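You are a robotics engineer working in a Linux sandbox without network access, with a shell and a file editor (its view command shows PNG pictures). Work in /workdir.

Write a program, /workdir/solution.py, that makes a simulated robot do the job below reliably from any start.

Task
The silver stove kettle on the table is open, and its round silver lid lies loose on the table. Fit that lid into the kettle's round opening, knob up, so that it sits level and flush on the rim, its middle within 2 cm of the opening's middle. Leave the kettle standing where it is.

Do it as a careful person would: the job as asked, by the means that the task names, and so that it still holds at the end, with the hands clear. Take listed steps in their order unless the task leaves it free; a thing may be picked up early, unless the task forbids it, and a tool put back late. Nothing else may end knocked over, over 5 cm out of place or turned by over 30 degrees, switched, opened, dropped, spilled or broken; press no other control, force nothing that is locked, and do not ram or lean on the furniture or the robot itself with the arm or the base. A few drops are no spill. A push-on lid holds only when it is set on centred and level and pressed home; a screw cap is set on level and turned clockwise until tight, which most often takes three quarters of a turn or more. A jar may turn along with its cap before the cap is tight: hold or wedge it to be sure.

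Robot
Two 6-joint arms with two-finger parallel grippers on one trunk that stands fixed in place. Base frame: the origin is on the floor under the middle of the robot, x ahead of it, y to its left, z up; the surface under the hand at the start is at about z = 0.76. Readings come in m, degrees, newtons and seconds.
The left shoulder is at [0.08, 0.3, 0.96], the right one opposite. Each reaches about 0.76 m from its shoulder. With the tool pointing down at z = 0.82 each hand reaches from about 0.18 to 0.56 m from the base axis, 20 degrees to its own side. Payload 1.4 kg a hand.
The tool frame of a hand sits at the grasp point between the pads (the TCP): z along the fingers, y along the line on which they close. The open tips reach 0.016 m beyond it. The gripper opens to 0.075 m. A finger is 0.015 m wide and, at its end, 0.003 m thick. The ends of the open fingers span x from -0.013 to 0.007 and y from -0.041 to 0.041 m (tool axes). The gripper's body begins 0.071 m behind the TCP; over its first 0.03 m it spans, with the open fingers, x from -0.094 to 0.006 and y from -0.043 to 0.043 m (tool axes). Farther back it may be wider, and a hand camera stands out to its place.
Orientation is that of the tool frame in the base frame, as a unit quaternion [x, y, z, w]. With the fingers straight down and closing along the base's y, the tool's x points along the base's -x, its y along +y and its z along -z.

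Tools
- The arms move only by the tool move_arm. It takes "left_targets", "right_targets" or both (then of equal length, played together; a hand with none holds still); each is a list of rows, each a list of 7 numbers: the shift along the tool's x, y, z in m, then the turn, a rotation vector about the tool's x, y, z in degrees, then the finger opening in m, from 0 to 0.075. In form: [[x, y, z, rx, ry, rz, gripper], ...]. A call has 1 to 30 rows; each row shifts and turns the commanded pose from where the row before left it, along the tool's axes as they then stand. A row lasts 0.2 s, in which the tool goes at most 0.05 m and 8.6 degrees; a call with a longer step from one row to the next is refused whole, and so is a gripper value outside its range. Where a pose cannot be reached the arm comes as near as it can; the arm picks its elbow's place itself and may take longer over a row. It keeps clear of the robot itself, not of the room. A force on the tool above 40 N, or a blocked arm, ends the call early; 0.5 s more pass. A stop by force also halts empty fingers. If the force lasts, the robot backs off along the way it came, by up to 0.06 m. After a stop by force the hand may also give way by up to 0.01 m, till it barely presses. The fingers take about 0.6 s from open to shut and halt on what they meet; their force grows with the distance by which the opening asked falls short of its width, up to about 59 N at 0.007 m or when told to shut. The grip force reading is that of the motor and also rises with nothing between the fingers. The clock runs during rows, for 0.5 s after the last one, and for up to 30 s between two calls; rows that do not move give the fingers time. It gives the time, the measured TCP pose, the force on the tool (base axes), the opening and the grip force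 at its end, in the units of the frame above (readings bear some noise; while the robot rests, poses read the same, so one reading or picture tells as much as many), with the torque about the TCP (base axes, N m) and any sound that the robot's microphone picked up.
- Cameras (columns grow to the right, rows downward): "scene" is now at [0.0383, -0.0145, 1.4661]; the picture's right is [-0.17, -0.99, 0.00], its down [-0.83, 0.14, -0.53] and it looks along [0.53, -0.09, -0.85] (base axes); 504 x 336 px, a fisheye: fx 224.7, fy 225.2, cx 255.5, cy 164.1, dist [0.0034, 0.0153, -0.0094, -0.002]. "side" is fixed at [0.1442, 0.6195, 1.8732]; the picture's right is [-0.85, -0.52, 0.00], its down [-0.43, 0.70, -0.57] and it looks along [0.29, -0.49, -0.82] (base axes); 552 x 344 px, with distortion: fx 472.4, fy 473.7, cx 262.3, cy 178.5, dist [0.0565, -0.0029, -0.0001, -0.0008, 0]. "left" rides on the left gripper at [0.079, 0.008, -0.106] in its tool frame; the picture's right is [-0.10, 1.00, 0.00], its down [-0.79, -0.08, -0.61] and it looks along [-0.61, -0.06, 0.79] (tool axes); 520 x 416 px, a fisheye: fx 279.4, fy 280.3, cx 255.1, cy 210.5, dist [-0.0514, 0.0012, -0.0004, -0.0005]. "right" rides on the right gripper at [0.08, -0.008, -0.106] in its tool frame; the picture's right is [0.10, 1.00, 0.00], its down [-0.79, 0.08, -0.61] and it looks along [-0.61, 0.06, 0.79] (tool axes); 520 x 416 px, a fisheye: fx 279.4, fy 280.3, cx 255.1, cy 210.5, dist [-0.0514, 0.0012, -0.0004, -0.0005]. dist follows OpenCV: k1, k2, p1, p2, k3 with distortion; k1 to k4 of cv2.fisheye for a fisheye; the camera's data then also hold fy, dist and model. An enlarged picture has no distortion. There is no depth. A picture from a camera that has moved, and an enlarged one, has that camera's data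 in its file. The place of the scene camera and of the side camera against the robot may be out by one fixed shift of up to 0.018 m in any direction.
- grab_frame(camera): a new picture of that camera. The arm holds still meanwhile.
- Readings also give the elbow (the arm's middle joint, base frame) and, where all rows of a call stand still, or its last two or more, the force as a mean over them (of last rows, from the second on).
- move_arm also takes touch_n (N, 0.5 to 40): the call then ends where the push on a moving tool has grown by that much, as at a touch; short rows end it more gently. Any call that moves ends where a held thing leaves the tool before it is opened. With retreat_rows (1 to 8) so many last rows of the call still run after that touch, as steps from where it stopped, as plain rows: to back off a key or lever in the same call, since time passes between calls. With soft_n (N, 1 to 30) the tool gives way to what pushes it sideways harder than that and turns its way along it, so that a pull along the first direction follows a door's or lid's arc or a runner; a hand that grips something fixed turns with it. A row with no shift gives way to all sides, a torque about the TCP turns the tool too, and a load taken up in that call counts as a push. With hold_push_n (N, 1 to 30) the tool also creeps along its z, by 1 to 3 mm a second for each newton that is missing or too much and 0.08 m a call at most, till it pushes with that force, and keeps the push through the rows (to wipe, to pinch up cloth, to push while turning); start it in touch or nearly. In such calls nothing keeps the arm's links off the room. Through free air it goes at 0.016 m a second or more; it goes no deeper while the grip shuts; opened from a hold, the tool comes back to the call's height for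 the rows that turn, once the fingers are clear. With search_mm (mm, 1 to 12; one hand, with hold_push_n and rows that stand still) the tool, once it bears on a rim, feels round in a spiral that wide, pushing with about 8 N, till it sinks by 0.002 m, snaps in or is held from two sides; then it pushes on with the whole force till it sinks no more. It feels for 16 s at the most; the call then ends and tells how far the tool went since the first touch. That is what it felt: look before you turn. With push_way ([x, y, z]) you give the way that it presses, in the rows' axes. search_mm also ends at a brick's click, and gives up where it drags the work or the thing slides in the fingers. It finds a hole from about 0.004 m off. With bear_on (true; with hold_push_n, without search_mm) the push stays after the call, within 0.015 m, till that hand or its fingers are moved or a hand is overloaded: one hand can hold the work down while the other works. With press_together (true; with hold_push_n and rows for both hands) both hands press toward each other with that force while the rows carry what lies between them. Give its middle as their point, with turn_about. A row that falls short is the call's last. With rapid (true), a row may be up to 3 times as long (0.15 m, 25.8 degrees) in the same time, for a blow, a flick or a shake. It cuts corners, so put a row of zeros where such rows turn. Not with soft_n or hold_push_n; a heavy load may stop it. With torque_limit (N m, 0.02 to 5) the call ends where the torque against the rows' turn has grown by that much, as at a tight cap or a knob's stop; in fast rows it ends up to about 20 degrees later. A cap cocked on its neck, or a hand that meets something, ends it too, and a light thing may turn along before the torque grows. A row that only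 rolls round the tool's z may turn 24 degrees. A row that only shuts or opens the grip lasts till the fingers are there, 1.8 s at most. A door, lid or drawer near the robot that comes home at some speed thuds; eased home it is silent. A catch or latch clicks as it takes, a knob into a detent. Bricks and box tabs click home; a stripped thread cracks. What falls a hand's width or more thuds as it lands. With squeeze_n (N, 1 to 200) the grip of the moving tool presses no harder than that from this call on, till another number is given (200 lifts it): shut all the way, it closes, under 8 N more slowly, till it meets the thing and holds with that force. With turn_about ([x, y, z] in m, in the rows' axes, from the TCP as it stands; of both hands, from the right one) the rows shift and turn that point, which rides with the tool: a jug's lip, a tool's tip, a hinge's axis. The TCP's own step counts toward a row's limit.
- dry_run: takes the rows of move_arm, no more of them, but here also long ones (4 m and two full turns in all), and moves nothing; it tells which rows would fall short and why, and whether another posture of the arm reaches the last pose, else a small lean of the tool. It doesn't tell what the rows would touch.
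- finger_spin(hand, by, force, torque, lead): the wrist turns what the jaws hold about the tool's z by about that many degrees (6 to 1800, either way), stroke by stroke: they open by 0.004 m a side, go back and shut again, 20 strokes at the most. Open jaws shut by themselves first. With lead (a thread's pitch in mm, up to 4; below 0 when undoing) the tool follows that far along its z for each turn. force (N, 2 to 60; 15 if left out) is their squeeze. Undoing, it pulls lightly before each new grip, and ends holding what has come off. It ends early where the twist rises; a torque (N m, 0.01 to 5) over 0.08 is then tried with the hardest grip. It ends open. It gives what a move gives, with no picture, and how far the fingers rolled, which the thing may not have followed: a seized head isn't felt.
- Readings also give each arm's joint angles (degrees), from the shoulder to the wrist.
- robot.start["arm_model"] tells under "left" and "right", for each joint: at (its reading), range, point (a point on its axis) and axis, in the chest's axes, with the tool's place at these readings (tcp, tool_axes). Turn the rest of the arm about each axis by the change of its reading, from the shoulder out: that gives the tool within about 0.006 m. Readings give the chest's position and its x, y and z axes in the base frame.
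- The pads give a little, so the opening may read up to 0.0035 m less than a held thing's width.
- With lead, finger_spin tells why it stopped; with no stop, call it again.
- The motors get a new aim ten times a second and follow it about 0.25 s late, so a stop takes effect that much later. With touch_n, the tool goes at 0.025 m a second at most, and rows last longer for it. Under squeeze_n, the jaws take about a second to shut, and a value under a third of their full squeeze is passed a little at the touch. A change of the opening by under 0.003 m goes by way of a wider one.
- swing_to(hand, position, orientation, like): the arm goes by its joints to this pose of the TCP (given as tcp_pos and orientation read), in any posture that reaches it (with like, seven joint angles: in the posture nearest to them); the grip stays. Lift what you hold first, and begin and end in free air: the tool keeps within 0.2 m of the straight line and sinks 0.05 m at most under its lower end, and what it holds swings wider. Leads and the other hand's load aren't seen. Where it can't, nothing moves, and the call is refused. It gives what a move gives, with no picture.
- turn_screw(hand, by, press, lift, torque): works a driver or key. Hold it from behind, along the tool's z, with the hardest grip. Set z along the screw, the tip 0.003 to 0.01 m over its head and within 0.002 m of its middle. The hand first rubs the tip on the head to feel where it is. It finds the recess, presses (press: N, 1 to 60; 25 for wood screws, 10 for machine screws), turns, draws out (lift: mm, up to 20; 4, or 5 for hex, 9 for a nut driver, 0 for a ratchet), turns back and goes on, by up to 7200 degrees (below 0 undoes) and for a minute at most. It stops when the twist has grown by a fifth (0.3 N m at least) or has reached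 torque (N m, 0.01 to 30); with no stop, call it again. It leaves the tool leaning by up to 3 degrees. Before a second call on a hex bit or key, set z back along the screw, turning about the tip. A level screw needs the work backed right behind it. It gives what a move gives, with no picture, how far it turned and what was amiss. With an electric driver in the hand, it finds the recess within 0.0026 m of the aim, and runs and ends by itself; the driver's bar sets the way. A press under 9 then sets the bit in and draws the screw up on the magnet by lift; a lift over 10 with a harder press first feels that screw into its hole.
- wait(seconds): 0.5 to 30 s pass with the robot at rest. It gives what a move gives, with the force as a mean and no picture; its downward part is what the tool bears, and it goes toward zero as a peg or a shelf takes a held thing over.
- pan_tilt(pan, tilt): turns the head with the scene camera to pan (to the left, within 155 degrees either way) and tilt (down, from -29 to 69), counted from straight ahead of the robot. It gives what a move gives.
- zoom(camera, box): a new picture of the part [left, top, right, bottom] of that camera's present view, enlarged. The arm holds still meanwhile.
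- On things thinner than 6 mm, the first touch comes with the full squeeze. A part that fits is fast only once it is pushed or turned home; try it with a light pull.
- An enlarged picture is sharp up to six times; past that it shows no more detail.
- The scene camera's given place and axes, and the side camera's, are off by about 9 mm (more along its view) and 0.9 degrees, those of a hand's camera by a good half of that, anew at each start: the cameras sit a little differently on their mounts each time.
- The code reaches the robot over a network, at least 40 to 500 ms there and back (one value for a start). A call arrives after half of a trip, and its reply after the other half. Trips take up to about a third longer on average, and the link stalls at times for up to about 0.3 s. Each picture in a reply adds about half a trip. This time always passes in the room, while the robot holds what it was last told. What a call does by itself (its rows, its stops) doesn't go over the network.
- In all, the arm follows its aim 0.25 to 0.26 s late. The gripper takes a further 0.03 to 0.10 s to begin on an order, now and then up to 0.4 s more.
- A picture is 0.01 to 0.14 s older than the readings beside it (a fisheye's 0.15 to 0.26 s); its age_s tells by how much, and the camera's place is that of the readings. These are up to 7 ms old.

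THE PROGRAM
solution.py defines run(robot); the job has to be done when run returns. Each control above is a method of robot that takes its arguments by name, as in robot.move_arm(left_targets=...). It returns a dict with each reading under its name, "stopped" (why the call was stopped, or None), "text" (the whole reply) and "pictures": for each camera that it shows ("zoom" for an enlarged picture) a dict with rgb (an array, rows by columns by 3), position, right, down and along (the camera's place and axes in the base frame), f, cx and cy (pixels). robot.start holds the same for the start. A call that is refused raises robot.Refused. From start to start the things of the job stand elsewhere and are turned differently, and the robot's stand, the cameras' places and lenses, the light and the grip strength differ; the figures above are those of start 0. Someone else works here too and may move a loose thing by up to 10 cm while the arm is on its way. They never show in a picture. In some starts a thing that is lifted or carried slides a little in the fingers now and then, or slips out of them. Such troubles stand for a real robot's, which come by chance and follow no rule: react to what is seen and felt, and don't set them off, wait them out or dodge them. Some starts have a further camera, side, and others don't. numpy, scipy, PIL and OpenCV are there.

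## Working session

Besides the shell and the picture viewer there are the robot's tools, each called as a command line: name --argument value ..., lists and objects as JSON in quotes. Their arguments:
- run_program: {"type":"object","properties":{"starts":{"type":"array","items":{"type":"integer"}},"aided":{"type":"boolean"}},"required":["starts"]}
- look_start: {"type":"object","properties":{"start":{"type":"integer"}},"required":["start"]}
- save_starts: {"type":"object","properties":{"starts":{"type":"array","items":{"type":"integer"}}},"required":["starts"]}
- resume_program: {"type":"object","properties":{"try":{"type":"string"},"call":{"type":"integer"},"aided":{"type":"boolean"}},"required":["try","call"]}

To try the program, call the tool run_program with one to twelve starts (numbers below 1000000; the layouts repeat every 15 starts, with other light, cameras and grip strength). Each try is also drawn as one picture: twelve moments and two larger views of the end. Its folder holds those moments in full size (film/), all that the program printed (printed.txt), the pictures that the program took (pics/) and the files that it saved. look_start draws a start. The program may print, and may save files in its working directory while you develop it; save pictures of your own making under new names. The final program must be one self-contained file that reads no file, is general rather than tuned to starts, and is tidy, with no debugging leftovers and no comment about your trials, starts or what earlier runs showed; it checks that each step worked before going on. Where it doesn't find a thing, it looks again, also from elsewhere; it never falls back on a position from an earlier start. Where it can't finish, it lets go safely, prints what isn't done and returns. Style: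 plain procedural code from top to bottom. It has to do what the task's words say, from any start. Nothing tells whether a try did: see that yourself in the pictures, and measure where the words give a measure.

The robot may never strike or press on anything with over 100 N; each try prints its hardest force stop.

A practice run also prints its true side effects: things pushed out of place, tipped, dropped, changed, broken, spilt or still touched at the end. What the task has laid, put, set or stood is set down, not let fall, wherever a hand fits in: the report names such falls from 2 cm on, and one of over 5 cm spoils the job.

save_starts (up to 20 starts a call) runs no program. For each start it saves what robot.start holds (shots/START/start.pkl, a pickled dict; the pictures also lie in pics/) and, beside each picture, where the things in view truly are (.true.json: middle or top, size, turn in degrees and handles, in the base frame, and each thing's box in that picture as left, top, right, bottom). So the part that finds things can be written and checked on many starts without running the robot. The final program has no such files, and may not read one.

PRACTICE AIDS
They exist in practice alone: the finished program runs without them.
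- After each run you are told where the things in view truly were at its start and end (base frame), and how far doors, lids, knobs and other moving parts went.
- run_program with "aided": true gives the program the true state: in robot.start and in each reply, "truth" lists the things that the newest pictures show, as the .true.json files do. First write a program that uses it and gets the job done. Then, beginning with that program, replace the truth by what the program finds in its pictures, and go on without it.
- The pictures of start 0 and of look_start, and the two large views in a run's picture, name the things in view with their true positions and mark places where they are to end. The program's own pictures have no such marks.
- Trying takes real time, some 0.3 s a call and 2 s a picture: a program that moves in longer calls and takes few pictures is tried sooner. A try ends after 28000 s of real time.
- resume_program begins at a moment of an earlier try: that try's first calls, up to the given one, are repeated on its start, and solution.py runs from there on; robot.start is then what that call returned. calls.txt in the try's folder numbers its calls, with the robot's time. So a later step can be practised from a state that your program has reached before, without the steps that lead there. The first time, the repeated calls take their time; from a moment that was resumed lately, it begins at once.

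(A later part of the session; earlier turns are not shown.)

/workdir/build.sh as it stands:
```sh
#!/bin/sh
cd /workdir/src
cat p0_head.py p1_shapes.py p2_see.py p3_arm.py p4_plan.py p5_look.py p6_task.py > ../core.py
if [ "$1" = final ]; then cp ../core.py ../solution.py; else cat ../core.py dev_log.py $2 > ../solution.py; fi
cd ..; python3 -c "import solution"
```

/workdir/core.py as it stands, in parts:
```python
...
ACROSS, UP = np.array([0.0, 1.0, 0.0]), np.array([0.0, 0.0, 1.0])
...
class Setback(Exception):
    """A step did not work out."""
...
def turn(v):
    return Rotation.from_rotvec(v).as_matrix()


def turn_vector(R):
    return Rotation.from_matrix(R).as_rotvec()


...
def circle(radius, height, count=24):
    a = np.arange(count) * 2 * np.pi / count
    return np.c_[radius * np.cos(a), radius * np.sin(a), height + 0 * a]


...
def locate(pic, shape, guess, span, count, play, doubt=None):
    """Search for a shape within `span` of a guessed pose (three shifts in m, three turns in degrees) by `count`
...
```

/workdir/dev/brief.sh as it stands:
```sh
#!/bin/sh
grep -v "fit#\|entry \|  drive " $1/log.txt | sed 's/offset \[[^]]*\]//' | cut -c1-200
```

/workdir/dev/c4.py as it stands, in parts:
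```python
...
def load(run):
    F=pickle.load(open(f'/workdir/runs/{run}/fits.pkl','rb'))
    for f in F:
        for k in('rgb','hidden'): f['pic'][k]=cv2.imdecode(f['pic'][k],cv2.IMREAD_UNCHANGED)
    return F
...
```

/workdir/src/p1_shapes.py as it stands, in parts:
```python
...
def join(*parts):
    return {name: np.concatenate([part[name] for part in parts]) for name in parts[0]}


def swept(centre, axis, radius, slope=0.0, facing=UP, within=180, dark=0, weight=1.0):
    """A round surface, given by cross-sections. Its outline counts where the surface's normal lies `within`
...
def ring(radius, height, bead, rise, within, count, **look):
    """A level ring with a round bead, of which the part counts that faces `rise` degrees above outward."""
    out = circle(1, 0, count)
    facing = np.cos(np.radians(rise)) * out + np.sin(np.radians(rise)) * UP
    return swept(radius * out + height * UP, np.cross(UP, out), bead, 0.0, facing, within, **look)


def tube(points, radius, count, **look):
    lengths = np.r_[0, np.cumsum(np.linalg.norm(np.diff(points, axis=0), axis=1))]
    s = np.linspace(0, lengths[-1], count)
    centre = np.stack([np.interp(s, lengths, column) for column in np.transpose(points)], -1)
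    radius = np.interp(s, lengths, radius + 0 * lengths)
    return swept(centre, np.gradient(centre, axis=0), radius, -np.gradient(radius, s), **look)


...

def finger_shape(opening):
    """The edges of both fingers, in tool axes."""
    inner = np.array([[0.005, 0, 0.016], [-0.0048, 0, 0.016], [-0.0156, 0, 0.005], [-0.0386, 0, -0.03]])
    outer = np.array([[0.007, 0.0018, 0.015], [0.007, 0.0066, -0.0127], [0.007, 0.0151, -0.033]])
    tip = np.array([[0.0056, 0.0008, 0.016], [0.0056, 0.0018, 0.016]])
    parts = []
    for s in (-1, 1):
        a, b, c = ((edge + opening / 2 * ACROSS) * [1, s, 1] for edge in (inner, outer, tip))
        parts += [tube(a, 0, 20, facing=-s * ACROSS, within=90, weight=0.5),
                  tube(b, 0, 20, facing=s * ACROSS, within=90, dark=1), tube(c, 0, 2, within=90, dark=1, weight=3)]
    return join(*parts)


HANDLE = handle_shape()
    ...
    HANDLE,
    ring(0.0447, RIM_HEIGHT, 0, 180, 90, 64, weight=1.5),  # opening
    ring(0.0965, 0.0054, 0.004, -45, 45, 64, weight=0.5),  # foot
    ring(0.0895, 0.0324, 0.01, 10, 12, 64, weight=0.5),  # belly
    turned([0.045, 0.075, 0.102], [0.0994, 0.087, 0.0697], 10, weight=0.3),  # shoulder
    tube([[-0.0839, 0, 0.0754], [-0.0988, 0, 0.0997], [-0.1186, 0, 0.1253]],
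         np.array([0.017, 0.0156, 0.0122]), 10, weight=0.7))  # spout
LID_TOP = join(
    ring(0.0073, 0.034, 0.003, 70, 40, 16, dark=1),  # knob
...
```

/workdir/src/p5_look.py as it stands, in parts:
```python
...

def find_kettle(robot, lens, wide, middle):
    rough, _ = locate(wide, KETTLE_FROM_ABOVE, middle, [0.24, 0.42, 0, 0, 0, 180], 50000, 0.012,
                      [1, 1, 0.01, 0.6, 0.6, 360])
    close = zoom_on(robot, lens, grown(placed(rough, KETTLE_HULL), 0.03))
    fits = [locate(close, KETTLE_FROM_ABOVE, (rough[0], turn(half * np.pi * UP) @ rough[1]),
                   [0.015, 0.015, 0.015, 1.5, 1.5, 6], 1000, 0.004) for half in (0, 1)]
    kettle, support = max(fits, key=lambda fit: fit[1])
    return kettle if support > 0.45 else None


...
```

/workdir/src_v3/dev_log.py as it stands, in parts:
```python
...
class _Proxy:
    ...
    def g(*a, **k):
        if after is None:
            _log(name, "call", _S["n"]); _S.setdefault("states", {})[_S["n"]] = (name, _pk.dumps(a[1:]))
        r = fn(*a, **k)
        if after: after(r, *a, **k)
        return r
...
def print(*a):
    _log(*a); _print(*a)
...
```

```bash
cd /workdir; python3 - <<'E'
def edit(path, pairs):
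    s=open(path).read()
    for a,b in pairs:
        assert s.count(a)==1,(path,a)
        s=s.replace(a,b)
    open(path,'w').write(s)
edit('src/p1_shapes.py',[
('''def finger_shape(''','''def spout_shape():
    """The kettle's spout with its dark mouth."""
    neck = [[-0.0839, 0, 0.0754], [-0.0988, 0, 0.0997], [-0.1186, 0, 0.1253]]
    lean = turn(-0.675 * ACROSS)
    out = circle(1, 0, 20) @ lean.T
    mouth = [-0.1243, 0, 0.1316] + 0.0105 * out
    return join(tube(neck, np.array([0.017, 0.0156, 0.0122]), 10, weight=0.7),
                swept(mouth, np.cross(lean @ UP, out), 0, facing=out, within=90, dark=1, weight=1.5))


def finger_shape('''),
('''    HANDLE,
    ring(0.0447''','''    HANDLE,
    spout_shape(),
    ring(0.0447'''),
('''10, weight=0.3),  # shoulder
    tube([[-0.0839, 0, 0.0754], [-0.0988, 0, 0.0997], [-0.1186, 0, 0.1253]],
         np.array([0.017, 0.0156, 0.0122]), 10, weight=0.7))  # spout
''','''10, weight=0.3))  # shoulder
''')])
edit('src/p5_look.py',[('return kettle if support > 0.45 else None','return kettle if support > 0.42 else None'),
('''def find_kettle(robot, lens, wide, middle):
''','''def find_kettle(robot, lens, wide, middle):
    """The kettle's pose or None, from a search over the table and a closer look that tells the spout's side."""
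''')])
E
./build.sh; cd dev; cat > c14.py <<'E'
import sys,glob,os,pickle,numpy as np,cv2
sys.path.insert(0,'/workdir'); import core as C
for d in sorted(sum((glob.glob('/workdir/runs/'+p) for p in sys.argv[1:]),[])):
    F=pickle.load(open(d+'/fits.pkl','rb'))
    for i,f in enumerate(F):
        if f['shape']=='KETTLE_FROM_ABOVE' and f['count']>1000:
            for n in('rgb','hidden'): f['pic'][n]=cv2.imdecode(f['pic'][n],cv2.IMREAD_UNCHANGED)
            f['pic']['hidden'][:]=0
            p,s=C.locate(f['pic'],C.KETTLE_FROM_ABOVE,f['guess'],f['span'],f['count'],f['play'],f['doubt'])
            ref=max(F[i+1:i+3],key=lambda g:g['support'])
            dy=np.degrees(C.turn_vector(p[1]@ref['pose'][1].T))[2]
            print(os.path.basename(d),'%.2f -> %.2f'%(f['support'],s),'off %.0f mm, %.0f deg'%(1000*np.linalg.norm((p[0]-ref['pose'][0])[:2]),dy),'ref %.2f'%ref['support'])
E
python3 c14.py '043_*' '045_start1[34]' '045_start4' '023_start8' '023_start6'
```

```text
023_start6 0.77 -> 0.77 off 1 mm, 0 deg ref 0.82
023_start6 0.77 -> 0.78 off 1 mm, 0 deg ref 0.82
023_start6 0.50 -> 0.53 off 2 mm, 0 deg ref 0.54
023_start6 0.49 -> 0.52 off 1 mm, -0 deg ref 0.54
023_start6 0.20 -> 0.24 off 40 mm, 91 deg ref 0.21
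023_start6 0.50 -> 0.54 off 7 mm, -1 deg ref 0.52
023_start8 0.50 -> 0.46 off 6 mm, -0 deg ref 0.61
023_start8 0.48 -> 0.41 off 4 mm, -1 deg ref 0.54
023_start8 0.49 -> 0.44 off 2 mm, 1 deg ref 0.53
023_start8 0.27 -> 0.28 off 6 mm, -174 deg ref 0.22
023_start8 0.48 -> 0.42 off 4 mm, 180 deg ref 0.54
023_start8 0.49 -> 0.46 off 4 mm, -1 deg ref 0.55
023_start8 0.52 -> 0.48 off 5 mm, -1 deg ref 0.55
023_start8 0.25 -> 0.28 off 15 mm, -173 deg ref 0.52
023_start8 0.51 -> 0.46 off 5 mm, 0 deg ref 0.57
043_start20 0.62 -> 0.62 off 5 mm, 0 deg ref 0.72
043_start21 0.77 -> 0.77 off 2 mm, -0 deg ref 0.79
043_start22 0.65 -> 0.68 off 0 mm, -0 deg ref 0.71
043_start23 0.47 -> 0.45 off 8 mm, -0 deg ref 0.58
043_start24 0.56 -> 0.60 off 2 mm, 0 deg ref 0.65
043_start25 0.67 -> 0.69 off 2 mm, 0 deg ref 0.74
043_start26 0.51 -> 0.48 off 2 mm, 1 deg ref 0.61
043_start27 0.59 -> 0.54 off 3 mm, 1 deg ref 0.69
043_start28 0.49 -> 0.46 off 2 mm, 1 deg ref 0.59
043_start29 0.61 -> 0.55 off 2 mm, 0 deg ref 0.68
043_start30 0.58 -> 0.61 off 2 mm, -0 deg ref 0.70
043_start31 0.60 -> 0.63 off 4 mm, -0 deg ref 0.71
045_start13 0.47 -> 0.44 off 4 mm, 1 deg ref 0.56
045_start14 0.52 -> 0.47 off 4 mm, -0 deg ref 0.61
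045_start14 0.51 -> 0.46 off 4 mm, -0 deg ref 0.62
045_start14 0.52 -> 0.47 off 3 mm, -0 deg ref 0.61
045_start4 0.47 -> 0.44 off 1 mm, 1 deg ref 0.55
045_start4 0.46 -> 0.42 off 5 mm, 1 deg ref 0.55
```

```bash
cd /workdir; cat > src/x7.py <<'E'
_well, _hover, _persist = is_well_held, hover, persist
_ans = [False, True, False, True, True, False]
def is_well_held(arm):
    return _well(arm) and (_ans.pop(0) if _ans else True)
def hover(robot, scene, arm, entry, gap, within):
    _hover(robot, scene, arm, entry, gap, within)
    if gap < 0.01: raise Setback("forced")
def persist(step, robot, scene, tries):
    return _persist(step, robot, scene, min(tries, 5))
E
./build.sh dev x7.py
```

```text
(no output)
```

run_program --starts '[0,7,11]' --aided true

```text
start 0: the program ran to its end; ended at 401 s after 174 calls; force stops 0; side effects: stove kettle lid on the floor; stove kettle lid was dropped, not set down; picture: runs/046_start0/film.png
truly, at the start (base frame, m): stove kettle lid middle [0.558, -0.102, 0.778], turned -11.0 degrees; stove kettle middle [0.62, 0.188, 0.872], turned -9.0 degrees; teapot lid middle [0.74, -0.091, 0.78], turned 90.0 degrees
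truly, at the end (base frame, m): stove kettle lid middle [0.39, -0.108, 0.018], turned 146.0 degrees; stove kettle middle [0.62, 0.187, 0.872], turned -9.0 degrees
Setback: the lid did not sit well in the fingers.
Setback: the lid did not sit well in the fingers.
Setback: the lid did not sit well in the fingers.
Setback: the lid is seen neither on the table nor on the kettle.
Setback: the lid is seen neither on the table nor on the kettle.
Not done: the lid is not fitted, as the lid is seen neither on the table nor on the kettle.

start 7: the program ran to its end; ended at 465 s after 188 calls; force stops 0; side effects: none; picture: runs/046_start7/film.png
truly, at the start (base frame, m): stove kettle lid middle [0.462, 0.064, 0.778], turned -87.0 degrees; stove kettle middle [0.46, 0.28, 0.872], turned 81.0 degrees
truly, at the end (base frame, m): stove kettle lid middle [0.365, -0.203, 0.778], turned 167.0 degrees; stove kettle middle [0.464, 0.281, 0.872], turned 79.0 degrees
Setback: the lid did not sit well in the fingers.
Setback: the lid did not sit well in the fingers.
Setback: the lid did not sit well in the fingers.
Setback: forced.
Setback: forced.
Not done: the lid is not fitted, as forced.

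start 11: the program ran to its end; ended at 493 s after 206 calls; force stops 0; side effects: none; picture: runs/046_start11/film.png
truly, at the start (base frame, m): stove kettle lid middle [0.506, 0.077, 0.778], turned 86.0 degrees; stove kettle middle [0.588, 0.283, 0.872], turned -175.0 degrees; teapot lid middle [0.64, 0.004, 0.78], turned 90.0 degrees
truly, at the end (base frame, m): stove kettle lid middle [0.358, -0.202, 0.778], turned 53.0 degrees; stove kettle middle [0.588, 0.283, 0.872], turned -175.0 degrees
Setback: the lid did not sit well in the fingers.
Setback: the lid did not sit well in the fingers.
Setback: the lid did not sit well in the fingers.
Setback: forced.
Setback: forced.
Not done: the lid is not fitted, as forced.
```

```bash
cd /workdir; sh dev/brief.sh runs/046_start0 | cut -c1-170 | grep -v "kettle:" | head -70; echo; grep -n "put_down" runs/046_start0/log.txt; sed -n "$(grep -n put_down runs/046_start0/log.txt | tail -1 | cut -d: -f1),+16p" runs/046_start0/log.txt | cut -c1-170
```

```text
  0.0 fit_lid call 0
 16.1 survey call 6
 17.4 take_lid call 12
 29.1  grip (0.055,) 0.0551 0.2 (array([-190.9, -228. ,   33. ]), 0)
 37.9  on table: moved 40 knob in tool [75.3 -1.5 89.7]  [[0.558, -0.102, 0.793]]
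 43.2  on table: moved 12 knob in tool [-3.   1.2 43.2]  [[0.558, -0.102, 0.793]]
 47.3  on table: moved 3 knob in tool [29.6 -2.  83.2]  [[0.558, -0.102, 0.793]]
 50.4  on table: moved 3 knob in tool [ 3.4 -1.1 32. ]  [[0.558, -0.102, 0.793]]
 52.8  on table: moved 2 knob in tool [-0.5 -2.   4.7]  [[0.558, -0.102, 0.793]]
 56.9  grip (0.0,) 0.022 22.7 (array([ 123.8, -269.1,   33. ]), 0)
 59.3  in hand: knob [ 0.7 -0.1  4.2] pitch 38.3 roll -0.6 w 0.022
 59.3 put_down call 29
 74.2  grip (0.0, 2) 0.0227 6.2 (array([ 195.2, -446.4,   33. ]), 0)
 78.5 let_go call 35
 81.5  grip (0.055, 2) 0.0547 0.2 (array([ 199.8, -445.7,   33. ]), 0)
 85.3 Setback: the lid did not sit well in the fingers.
 85.3 fit_lid call 39
 93.9 survey call 41
 95.0 take_lid call 46
104.5  grip (0.055,) 0.0547 0.1 (array([-428.4, -234.7,   33. ]), 0)
113.2  on table: moved 19 knob in tool [19.8  8.3 96.4]  [[0.35, -0.211, 0.793]]
116.5  on table: moved 6 knob in tool [ 8.6  5.1 32.5]  [[0.35, -0.211, 0.793]]
118.9  on table: moved 0 knob in tool [-0.1 -0.4  4.5]  [[0.35, -0.211, 0.793]]
122.9  grip (0.0,) 0.022 22.7 (array([ 198.2, -444.9,   33. ]), 0)
125.1  in hand: knob [ 4.5 -0.   3. ] pitch 37.8 roll 0.6 w 0.022
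125.1 approach_kettle call 57
136.3  in hand: knob [ 4.4 -0.1  3. ] pitch 38.0 roll 0.7 w 0.022
136.3 put_down call 60
155.9  grip (0.0, 2) 0.0223 6.5 (array([ 204.7, -443.3,   33. ]), 1)
159.5 let_go call 66
163.3  grip (0.055, 2) 0.0554 0.0 (array([ 203.8, -443.1,   33. ]), 0)
166.7 Setback: the lid did not sit well in the fingers.
166.7 fit_lid call 70
175.6 survey call 72
176.6 take_lid call 77
185.8  grip (0.055,) 0.0554 0.1 (array([-422.6, -243.3,   33. ]), 0)
194.4  on table: moved 15 knob in tool [31.1 10.  90. ]  [[0.35, -0.21, 0.793]]
197.7  on table: moved 4 knob in tool [ 8.5 -0.5 32.4]  [[0.35, -0.21, 0.793]]
201.2  on table: moved 1 knob in tool [-1.4 -0.3  4. ]  [[0.35, -0.21, 0.793]]
205.2  grip (0.0,) 0.022 23.2 (array([ 235.4, -427.1,   33. ]), 0)
207.2  in hand: knob [-0.9 -0.1  3.7] pitch 38.1 roll 0.3 w 0.022
207.2 approach_kettle call 89
217.7  in hand: knob [-1.1  0.   4.1] pitch 38.4 roll 0.4 w 0.022
221.8 carry_in call 95
231.4  in hand: knob [-1.2 -0.   4.3] pitch 38.2 roll 0.3 w 0.022
238.1 put_down call 105
256.5  grip (0.0, 2) 0.0223 6.8 (array([ 198.5, -451.1,   33. ]), 1)
259.9 let_go call 112
262.9  grip (0.055, 2) 0.0544 0.1 (array([ 196.3, -457.7,   32. ]), 13)
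266.3 Setback: the lid did not sit well in the fingers.
266.3 fit_lid call 116
274.9 survey call 118
313.0 approach_kettle call 138
329.7 Setback: the lid is seen neither on the table nor on the kettle.
329.7 fit_lid call 144
336.9 survey call 145
374.9 approach_kettle call 165
394.6 Setback: the lid is seen neither on the table nor on the kettle.
401.4 Not done: the lid is not fitted, as the lid is seen neither on the table nor on the kettle.

41: 59.3 put_down call 29
85:136.3 put_down call 60
150:238.1 put_down call 105
238.1 put_down call 105
248.9    drive l 3 miss [ 0.4 -4.2 -2.8] F [-1.8, 3.8, 0.3]
251.5    drive l 1 miss [0.6 3.1 0.2] F [-2.5, 4.5, 1.4]
252.7    drive l 1 miss [-0.1  1.1 -2.8] F [0.0, 0.7, 0.7]
254.9    drive l 1 miss [-0.3  0.5  0.7] F [0.6, -0.8, 1.2]
256.5  grip (0.0, 2) 0.0223 6.8 (array([ 198.5, -451.1,   33. ]), 1)
259.9    drive l 6 miss [2.  0.6 4.3] F [-1.0, 3.0, 3.7]
259.9 let_go call 112
262.9  grip (0.055, 2) 0.0544 0.1 (array([ 196.3, -457.7,   32. ]), 13)
264.5    drive l 1 miss [4.  1.3 3.1] F [2.2, -4.4, -2.1]
266.3    drive l 1 miss [ 0.1 -0.2 -1.3] F [2.3, -3.2, -0.5]
266.3 Setback: the lid did not sit well in the fingers.
266.3 fit_lid call 116
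274.9    drive l 1 miss [-1.9 -0.8  5.6] F [2.8, -0.6, 3.2]
274.9 survey call 118
276.0    fit#40 call 121 KETTLE_FROM_ABOVE 0.60 [ 93.7 163.7  12.3] [ 0.1  0.1 -7.6]
276.0    fit#41 call 122 KETTLE_FROM_ABOVE 0.73 [-1.2 -0.8  2. ] [ 0.1 -0.3 -0.5]
```

View /workdir/runs/046_start0/film.png

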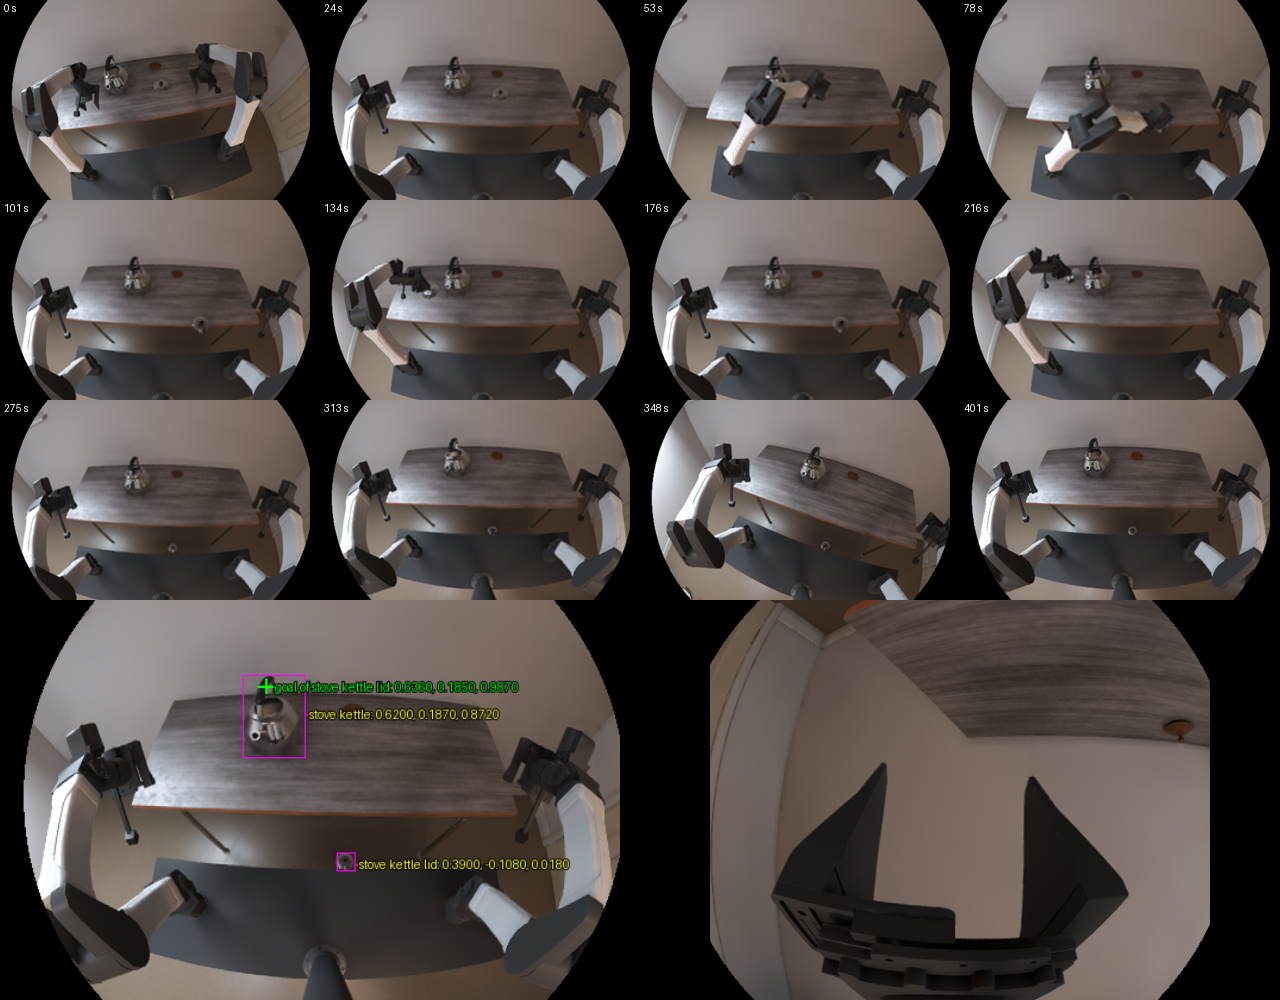

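```bash
cd /workdir; python3 - <<'E'
import pickle,numpy as np
F=pickle.load(open('runs/046_start7/fits.pkl','rb'))
last=None
for i,f in enumerate(F):
    t=f['truth'].get('stove kettle')
    if t and (t['centre'],t['yaw'])!=last: last=(t['centre'],t['yaw']); print(i,f['shape'],last)
E
grep -v "entry " runs/046_start7/log.txt | cut -c1-150 | sed -n 8,110p
```

```text
0 KETTLE_FROM_ABOVE ([0.46, 0.28, 0.872], 81.0)
36 HANDLE ([0.461, 0.28, 0.872], 81.0)
66 HANDLE ([0.464, 0.281, 0.872], 79.0)
 18.0 survey call 6
 19.9    fit#0 call 9 KETTLE_FROM_ABOVE 0.68 [-84.3 260.2   1.4] [-0.1 -0.2 81.1]
 19.9    fit#1 call 10 KETTLE_FROM_ABOVE 0.72 [-1.6 -2.5  3.5] [-0.1 -0.5 -0.3]
 19.9    fit#2 call 10 KETTLE_FROM_ABOVE 0.63 [-1.5 -2.4  2.8] [-0.1 -0.8 -0.2]
 19.9    fit#3 call 10 LID_FROM_ABOVE 0.88 [-88.1  24.3   0.6] [-0.  -0.1 -0. ]
 19.9    fit#4 call 11 LID_FROM_ABOVE 0.94 [-0.8 -0.7  1.1] [ 0.1 -0.7  0. ]
 19.9    fit#5 call 11 SMALL_LID 0.72 [145.2 -15.6  -0.1] [-0.   0.1  0. ]
 19.9    fit#6 call 12 fingers 0.91 [3.2 7.2 0.1] [ 0.3 -0.  -0. ]
 19.9 take_lid call 12
 32.9  grip (0.055,) 0.0549 0.1 (array([ -98.1, -210.2,   33. ]), 0)
 40.5    drive l 3 miss [ 1.6 -0.2  2.4] F [-2.5, 6.0, -0.2]
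 40.5    fit#7 call 15 LID_FROM_SIDE 0.79 [ -6.6  14.3 -14.1] [ 0.6  0.4 -0. ]
 40.5  on table: moved 21 knob in tool [44.4 15.3 95.5] offset [-0.  -0.4  1.   2.6  0.  -0.6] [[0.462, 0.064, 0.793]]
 44.6    drive l 1 miss [-1.9  0.  -3.1] F [-1.0, 0.4, 2.3]
 44.6    fit#8 call 17 LID_FROM_SIDE 0.71 [1.2 1.3 0.3] [-1.1  1.  -0. ]
 44.6  on table: moved 3 knob in tool [-1.4  0.1 35.8] offset [-0.  -0.1  1.1  2.5  1.3 -0.5] [[0.462, 0.064, 0.793]]
 47.8    drive l 1 miss [ 0.2 -0.1 -1.5] F [-1.0, -0.4, 1.1]
 47.8    fit#9 call 19 LID_FROM_SIDE 0.76 [-0.4  0.1 -0.2] [ 0.2 -0.1 -0. ]
 47.8  on table: moved 0 knob in tool [-1.7  0.4  3.8] offset [-0.  -0.1  1.1  2.5  1.2 -0.5] [[0.462, 0.064, 0.793]]
 52.5  grip (0.0,) 0.0221 22.8 (array([-164.1, -164. ,   33. ]), 0)
 54.9    drive l 1 miss [ 0.1  2.7 -5. ] F [-0.3, -0.2, -2.7]
 54.9    fit#10 call 22 LID_FROM_SIDE 0.77 [-0.8 -0.5 -0.2] [0.1 0.2 0. ]
 54.9  in hand: knob [-1.   0.1  3.3] pitch 37.8 roll -0.2 w 0.0221
 54.9 put_down call 22
 64.5    drive l 3 miss [-3.9 -1.5 -4.8] F [3.0, -3.3, -1.1]
 67.3    drive l 1 miss [ 0.3 -2.3  2.1] F [-3.2, 5.4, 0.7]
 68.7    drive l 1 miss [-0.5  0.8  0.4] F [-0.4, -0.1, 1.5]
 71.1    drive l 1 miss [1.9 0.4 5.8] F [-1.2, 2.4, 3.3]
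 72.9  grip (0.0, 2) 0.0225 6.3 (array([ 397.3, -333.8,   33. ]), 1)
 77.4    drive l 6 miss [4.9 0.1 9.2] F [-3.1, 3.6, 2.5]
 77.4 let_go call 28
 80.8  grip (0.055, 2) 0.0546 0.0 (array([ 400. , -333.6,   33. ]), 0)
 82.6    drive l 1 miss [ 2.6 -0.5  3.5] F [3.0, -4.4, -2.2]
 84.6    drive l 1 miss [ 0.6 -0.4  1.8] F [2.0, -4.0, -2.4]
 84.6 Setback: the lid did not sit well in the fingers.
 84.6 fit_lid call 32
 94.5    drive l 3 miss [1.4 0.8 3.5] F [1.0, -0.5, -1.9]
 94.5 survey call 34
 95.8    fit#11 call 37 KETTLE_FROM_ABOVE 0.67 [-84.3 260.2   1.4] [-0.1 -0.3 81.2]
 95.8    fit#12 call 38 KETTLE_FROM_ABOVE 0.72 [-1.6 -2.5  3.4] [-0.1 -0.4 -0.3]
 95.8    fit#13 call 38 KETTLE_FROM_ABOVE 0.63 [-1.5 -2.4  2.8] [-0.1 -0.8 -0.3]
 95.8    fit#14 call 38 LID_FROM_ABOVE 0.96 [-179.5 -258.1    1.5] [-0.  -0.2  0. ]
 95.8    fit#15 call 39 LID_FROM_ABOVE 0.97 [-0.4 -0.3  0.5] [ 0.  -0.5 -0. ]
 95.8    fit#16 call 39 SMALL_LID 0.75 [145.3 -15.9  -0.3] [-0.   0.1 -0. ]
 95.8 take_lid call 39
106.9  grip (0.055,) 0.0546 0.1 (array([-298.2, -427.1,   33. ]), 0)
116.8    drive l 3 miss [-2.5 -0.9 -0.6] F [-2.2, 4.2, 0.6]
116.8    fit#17 call 43 LID_FROM_SIDE 0.78 [ 1.2 11.2  1.2] [-1.2 -0.4  0. ]
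116.8  on table: moved 12 knob in tool [36.4  7.  75.9] offset [-0.  -0.5  1.3  3.7  1.3 -0.6] [[0.373, -0.217, 0.793]]
120.4    drive l 1 miss [-3.8 -2.  -4.1] F [-2.2, 2.0, 1.3]
121.8    drive l 1 miss [ 1.6 -0.7  1.1] F [-4.3, 3.6, 0.7]
121.8    fit#18 call 46 LID_FROM_SIDE 0.72 [2.3 1.3 0.8] [ 1.1  0.5 -0. ]
121.8  on table: moved 3 knob in tool [ 5.1  3.4 33.7] offset [-0.   0.1  1.1  2.6  1.3 -0.6] [[0.373, -0.217, 0.793]]
124.7    drive l 1 miss [ 0.3 -1.8  0.4] F [-2.9, 4.4, 1.9]
126.1    drive l 1 miss [0.2 1.1 0. ] F [-1.6, 3.4, 1.7]
126.1    fit#19 call 49 LID_FROM_SIDE 0.78 [-0.6  0.  -0.3] [-0.1  0.4 -0. ]
126.1  on table: moved 0 knob in tool [-0.4 -1.4  4.8] offset [-0.   0.2  1.   2.3  1.5 -0.8] [[0.373, -0.217, 0.793]]
130.9  grip (0.0,) 0.0221 21.8 (array([ 396.7, -335.5,   33. ]), 0)
133.6    drive l 1 miss [-2.2  1.1 -2.6] F [-0.1, -0.9, -3.5]
133.6    fit#20 call 52 LID_FROM_SIDE 0.72 [-0.3 -0.1  0.2] [-0.4  0.6 -0. ]
133.6  in hand: knob [-0.5  0.1  4.7] pitch 37.8 roll 0.7 w 0.0221
133.6 approach_kettle call 52
144.4    drive l 3 miss [-1.1  0.3  4.2] F [3.0, 1.8, 0.9]
144.4    fit#21 call 55 LID_FROM_SIDE 0.84 [ 0.3 -0.1  0.1] [ 0.1 -0.2  0. ]
144.4  in hand: knob [-0.6  0.1  4.9] pitch 38.0 roll 0.5 w 0.0221
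144.4 put_down call 55
157.1    drive l 3 miss [-1.4 -0.1 -4. ] F [-1.2, 2.3, 0.3]
160.0    drive l 1 miss [-0.6 -0.6 -1.1] F [-1.8, 4.5, 0.5]
162.8    drive l 1 miss [ 1.5 -0.7  3.9] F [-1.2, 0.3, 2.2]
164.6  grip (0.0, 2) 0.0225 6.0 (array([ 396.9, -331.4,   33. ]), 0)
169.0    drive l 6 miss [3.8 0.1 8.2] F [-1.9, 3.4, 2.6]
169.0 let_go call 61
172.2  grip (0.055, 2) 0.0545 0.0 (array([ 397.2, -333.8,   33. ]), 0)
174.1    drive l 1 miss [-1.   0.1 -2.5] F [2.6, -3.6, -1.6]
176.1    drive l 1 miss [2.7 0.  2.3] F [2.4, -3.9, -1.0]
176.1 Setback: the lid did not sit well in the fingers.
176.1 fit_lid call 65
185.9    drive l 3 miss [3.8 1.  5.3] F [0.7, -0.1, -1.8]
185.9 survey call 67
187.2    fit#22 call 70 KETTLE_FROM_ABOVE 0.68 [-84.4 260.1   1.5] [-0.1 -0.3 81.2]
187.2    fit#23 call 71 KETTLE_FROM_ABOVE 0.72 [-1.5 -2.4  3.3] [-0.2 -0.4 -0.3]
187.2    fit#24 call 71 KETTLE_FROM_ABOVE 0.63 [-1.3 -2.2  2.5] [-0.1 -0.8 -0.3]
187.2    fit#25 call 71 LID_FROM_ABOVE 0.95 [-179.3 -256.1    1.2] [-0.  -0.2 -0. ]
187.2    fit#26 call 72 LID_FROM_ABOVE 0.96 [-0.5 -0.1  0.7] [ 0.1 -0.5 -0. ]
187.2    fit#27 call 72 SMALL_LID 0.73 [145.2 -15.6  -0.2] [-0.   0.1 -0. ]
187.2 take_lid call 72
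197.8  grip (0.055,) 0.0545 0.0 (array([-295.7, -426.3,   33. ]), 0)
207.7    drive l 3 miss [-0.8  1.2  1.1] F [-2.0, 3.4, 0.2]
207.7    fit#28 call 76 LID_FROM_SIDE 0.79 [ 2.7 11.   0.4] [-1.1 -0.8  0. ]
207.7  on table: moved 12 knob in tool [39.3  5.7 76.6] offset [-0.1 -0.5  1.2  3.8  1.4 -0.7] [[0.373, -0.215, 0.793]]
211.3    drive l 1 miss [ 0.3 -7.1 -0.6] F [-0.6, -1.0, 1.3]
212.9    drive l 1 miss [-0.4 -1.9  0.1] F [1.8, -4.8, -1.7]
212.9    fit#29 call 79 LID_FROM_SIDE 0.71 [2.6 1.2 1.1] [ 1.2  0.6 -0. ]
212.9  on table: moved 3 knob in tool [ 2.5  5.  34.8] offset [-0.1  0.2  1.   2.5  1.3 -0.7] [[0.373, -0.215, 0.793]]
216.2    drive l 1 miss [ 0.7 -0.7  1.8] F [-2.0, 5.1, 2.0]
217.6    drive l 1 miss [ 1.1 -0.5 -0. ] F [-4.4, 4.2, 1.4]
217.6    fit#30 call 82 LID_FROM_SIDE 0.79 [-0.4  0.5 -1. ] [ 0.   0.3 -0. ]
217.6  on table: moved 1 knob in tool [0.7 0.5 4.3] offset [-0.1  0.3  0.9  2.2  1.4 -0.8] [[0.373, -0.215, 0.793]]
222.1  grip (0.0,) 0.0221 22.1 (array([ 393.9, -335.6,   33. ]), 0)
224.5    drive l 1 miss [-3.5  1.5 -6.5] F [0.0, 0.2, -2.6]
224.5    fit#31 call 85 LID_FROM_SIDE 0.73 [ 0.2 -0.7  0.8] [-0.5  0.2 -0. ]
224.5  in hand: knob [-0.2  0.   4.2] pitch 38.0 roll 0.4 w 0.0221
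224.5 approach_kettle call 85
```

```bash
cd /workdir; grep -v "entry " runs/046_start7/log.txt | cut -c1-190 | grep -B7 -A9 "fit#36 \|fit#66 "; grep -v "entry " runs/046_start7/log.txt | cut -c1-190 | grep -B8 -A1 "fit#6[0-1] "; grep "entry" runs/046_start7/log.txt | tail -5;  python3 dev/vf.py 3 0.9 046_start7:35,36,37,64,65,66
```

```text
239.8  kettle: offset [ 1.  -0.6  2.4  0.4 -0.9 -0.7] knob believed [-131.5    1.   236.2] true-believed [ 3.6 -0.1  1.8] tilt 24 / 25
239.8 carry_in call 91
244.2    drive l 1 miss [-0.2  0.8 -0.2] F [-2.5, 0.8, 0.8]
244.2    fit#35 call 93 HANDLE 0.88 [-5.7 -1.9  2.3] [-0.3 -0.1 -0.3]
244.2  kettle: offset [ 0.4  1.1  1.7 -0.9 -0.  -0.7] knob believed [-55.3   4.8 184.6] true-believed [ 0.9 -0.3  1.4] tilt 25 / 26
247.8    drive l 1 miss [0.5 2.  2.9] F [-4.0, 0.6, 1.6] believed [-22.8   2.3 187.2] true [-20.   3. 188.] tilt 31 w 0.0221
249.4    drive l 1 miss [-0.7 -0.4 -0.4] F [-0.2, 1.1, 2.1] believed [-24.   -0.1 183.9] true [-20.5   1.6 185. ] tilt 31 w 0.0221
249.4    fit#36 call 96 HANDLE 0.83 [-1.9 -0.6  0.7] [-0.1 -0.1 -0.1]
249.4  kettle: offset [ 0.2  1.6  1.4 -0.9  0.3 -0.8] knob believed [-22.1   0.9 183.3] true-believed [1.5 0.7 1.7] tilt 31 / 31
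249.4    fit#37 call 97 LID_FROM_SIDE 0.77 [ 0.3 -0.1 -0.2] [ 0.3  0.3 -0. ]
249.4  in hand: knob [-0.4  0.   5. ] pitch 37.8 roll 0.2 w 0.0221
252.9    drive l 1 miss [-0.1 -0.1 -0.2] F [0.0, -0.1, 1.6] believed [-21.6   0.8 183. ] true [-21.4   1.2 184. ] tilt 31 w 0.0221
254.7    drive l 1 miss [ 0.  -0.9 -1.2] F [3.4, -0.5, -1.4]
257.3    drive l 1 miss [-0.1  0.7  0.9] F [2.3, -2.0, -1.9]
257.3 put_down call 100
269.1    drive l 3 miss [-0.4 -3.4 -0.9] F [-2.3, 4.6, -0.3]
271.9    drive l 1 miss [-0.3  0.5 -0.3] F [-4.7, 7.3, 0.5]
--
399.2  kettle: offset [ 0.8  1.6  1.8 -1.5 -0.6 -0.5] knob believed [-130.7  -12.8  237.1] true-believed [ 3.3 -0.2  1.9] tilt 23 / 24
403.2    drive l 1 miss [ 0.2  1.  -0. ] F [0.0, -3.1, -2.5]
403.2    fit#65 call 163 OPEN_KETTLE 0.77 [-0.2  0.1 -0.5] [0.  0.  0.1]
403.2  kettle: offset [ 0.9  1.6  1.9 -1.7 -0.8 -0.5] knob believed [-130.     0.7  240.2] true-believed [3.6 0.1 1.8] tilt 24 / 25
403.2 carry_in call 163
407.6    drive l 1 miss [0.2 0.4 3.5] F [-0.5, 0.9, 2.5]
409.1    drive l 1 miss [-0.5 -0.9 -1.6] F [-1.1, -1.3, -0.6]
409.1    fit#66 call 166 HANDLE 0.86 [-6.6 -3.1 -0.5] [-0.6  0.1 -0.5]
409.1  kettle: offset [ 0.1  2.4  1.  -1.8  0.5 -0.7] knob believed [-55.3   2.6 186.1] true-believed [ 0.4 -0.1  0.9] tilt 28 / 28
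412.5    drive l 1 miss [-0.4 -0.3 -1.5] F [-2.9, 0.2, 1.9] believed [-23.5  -0.6 182.7] true [-24.1   1.  183. ] tilt 30 w 0.0221
412.5    fit#67 call 168 HANDLE 0.83 [-1.3 -2.6 -0.6] [-0.  -0.1 -0. ]
412.5  kettle: offset [ 0.5  2.6  0.5 -1.3  0.2 -0.9] knob believed [-23.1   2.2 183.3] true-believed [-1.1 -1.2 -0.3] tilt 30 / 31
412.5    fit#68 call 169 LID_FROM_SIDE 0.84 [ 0.3 -0.1 -0.2] [ 0.3  0.4 -0. ]
412.5  in hand: knob [-0.4 -0.   4.5] pitch 37.5 roll -0.4 w 0.0221
416.2    drive l 1 miss [0.8 0.2 2.4] F [-0.7, 0.5, 2.1] believed [-21.9  -0.1 178.4] true [-23.4  -0.8 178. ] tilt 30 w 0.0221
417.6    drive l 1 miss [-0.7 -0.8 -0.9] F [-0.6, 1.0, 3.0] believed [-23.4  -1.2 175.1] true [-24.3  -1.2 175. ] tilt 30 w 0.0221
419.1    drive l 1 miss [-0.1  0.1 -0.4] F [-1.0, 0.5, -0.3] believed [-22.8   0.  175.6] true [-23.4  -0.6 175. ] tilt 30 w 0.0221
376.4    drive l 1 miss [0.  0.1 2.2] F [1.6, -0.3, 0.6]
378.8    drive l 1 miss [0.6 2.1 0. ] F [1.5, -0.5, -2.8]
384.1    drive l 2 miss [ 2.4 -0.2  1. ] F [0.4, 0.9, -2.5]
384.1 survey call 153
385.5    fit#56 call 156 KETTLE_FROM_ABOVE 0.67 [-84.2 260.3   1.2] [-0.1 -0.2 81.1]
385.5    fit#57 call 157 KETTLE_FROM_ABOVE 0.72 [-1.6 -2.5  3.6] [-0.1 -0.5 -0.3]
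385.5    fit#58 call 157 KETTLE_FROM_ABOVE 0.62 [-1.4 -2.4  3. ] [-0.1 -0.8 -0.3]
385.5    fit#59 call 157 LID_FROM_ABOVE 0.46 [137.7 -13.4  -0.5] [-0.  0.  0.]
385.5    fit#60 call 157 SMALL_LID 0.46 [ 63.3 401.6   0. ] [0. 0. 0.]
385.5    fit#61 call 157 LID_FROM_ABOVE 0.18 [ 0.3 -0.3  0.4] [ 0. -0. -0.]
385.5    fit#62 call 158 LID_FROM_SIDE 0.79 [-1.1 -0.2  0.5] [0.1 0.3 0. ]
350.2  entry left h -28 p 7 room 5.5 merit -0.47
385.5  entry left h -24 p 7 room 6.7 merit -0.47
385.5  entry left h -24 p 7 room 6.7 merit -0.47
399.2  entry left h -22 p 7 room 7.6 merit -0.38
403.2  entry left h -22 p 7 room 7.6 merit -0.38
```

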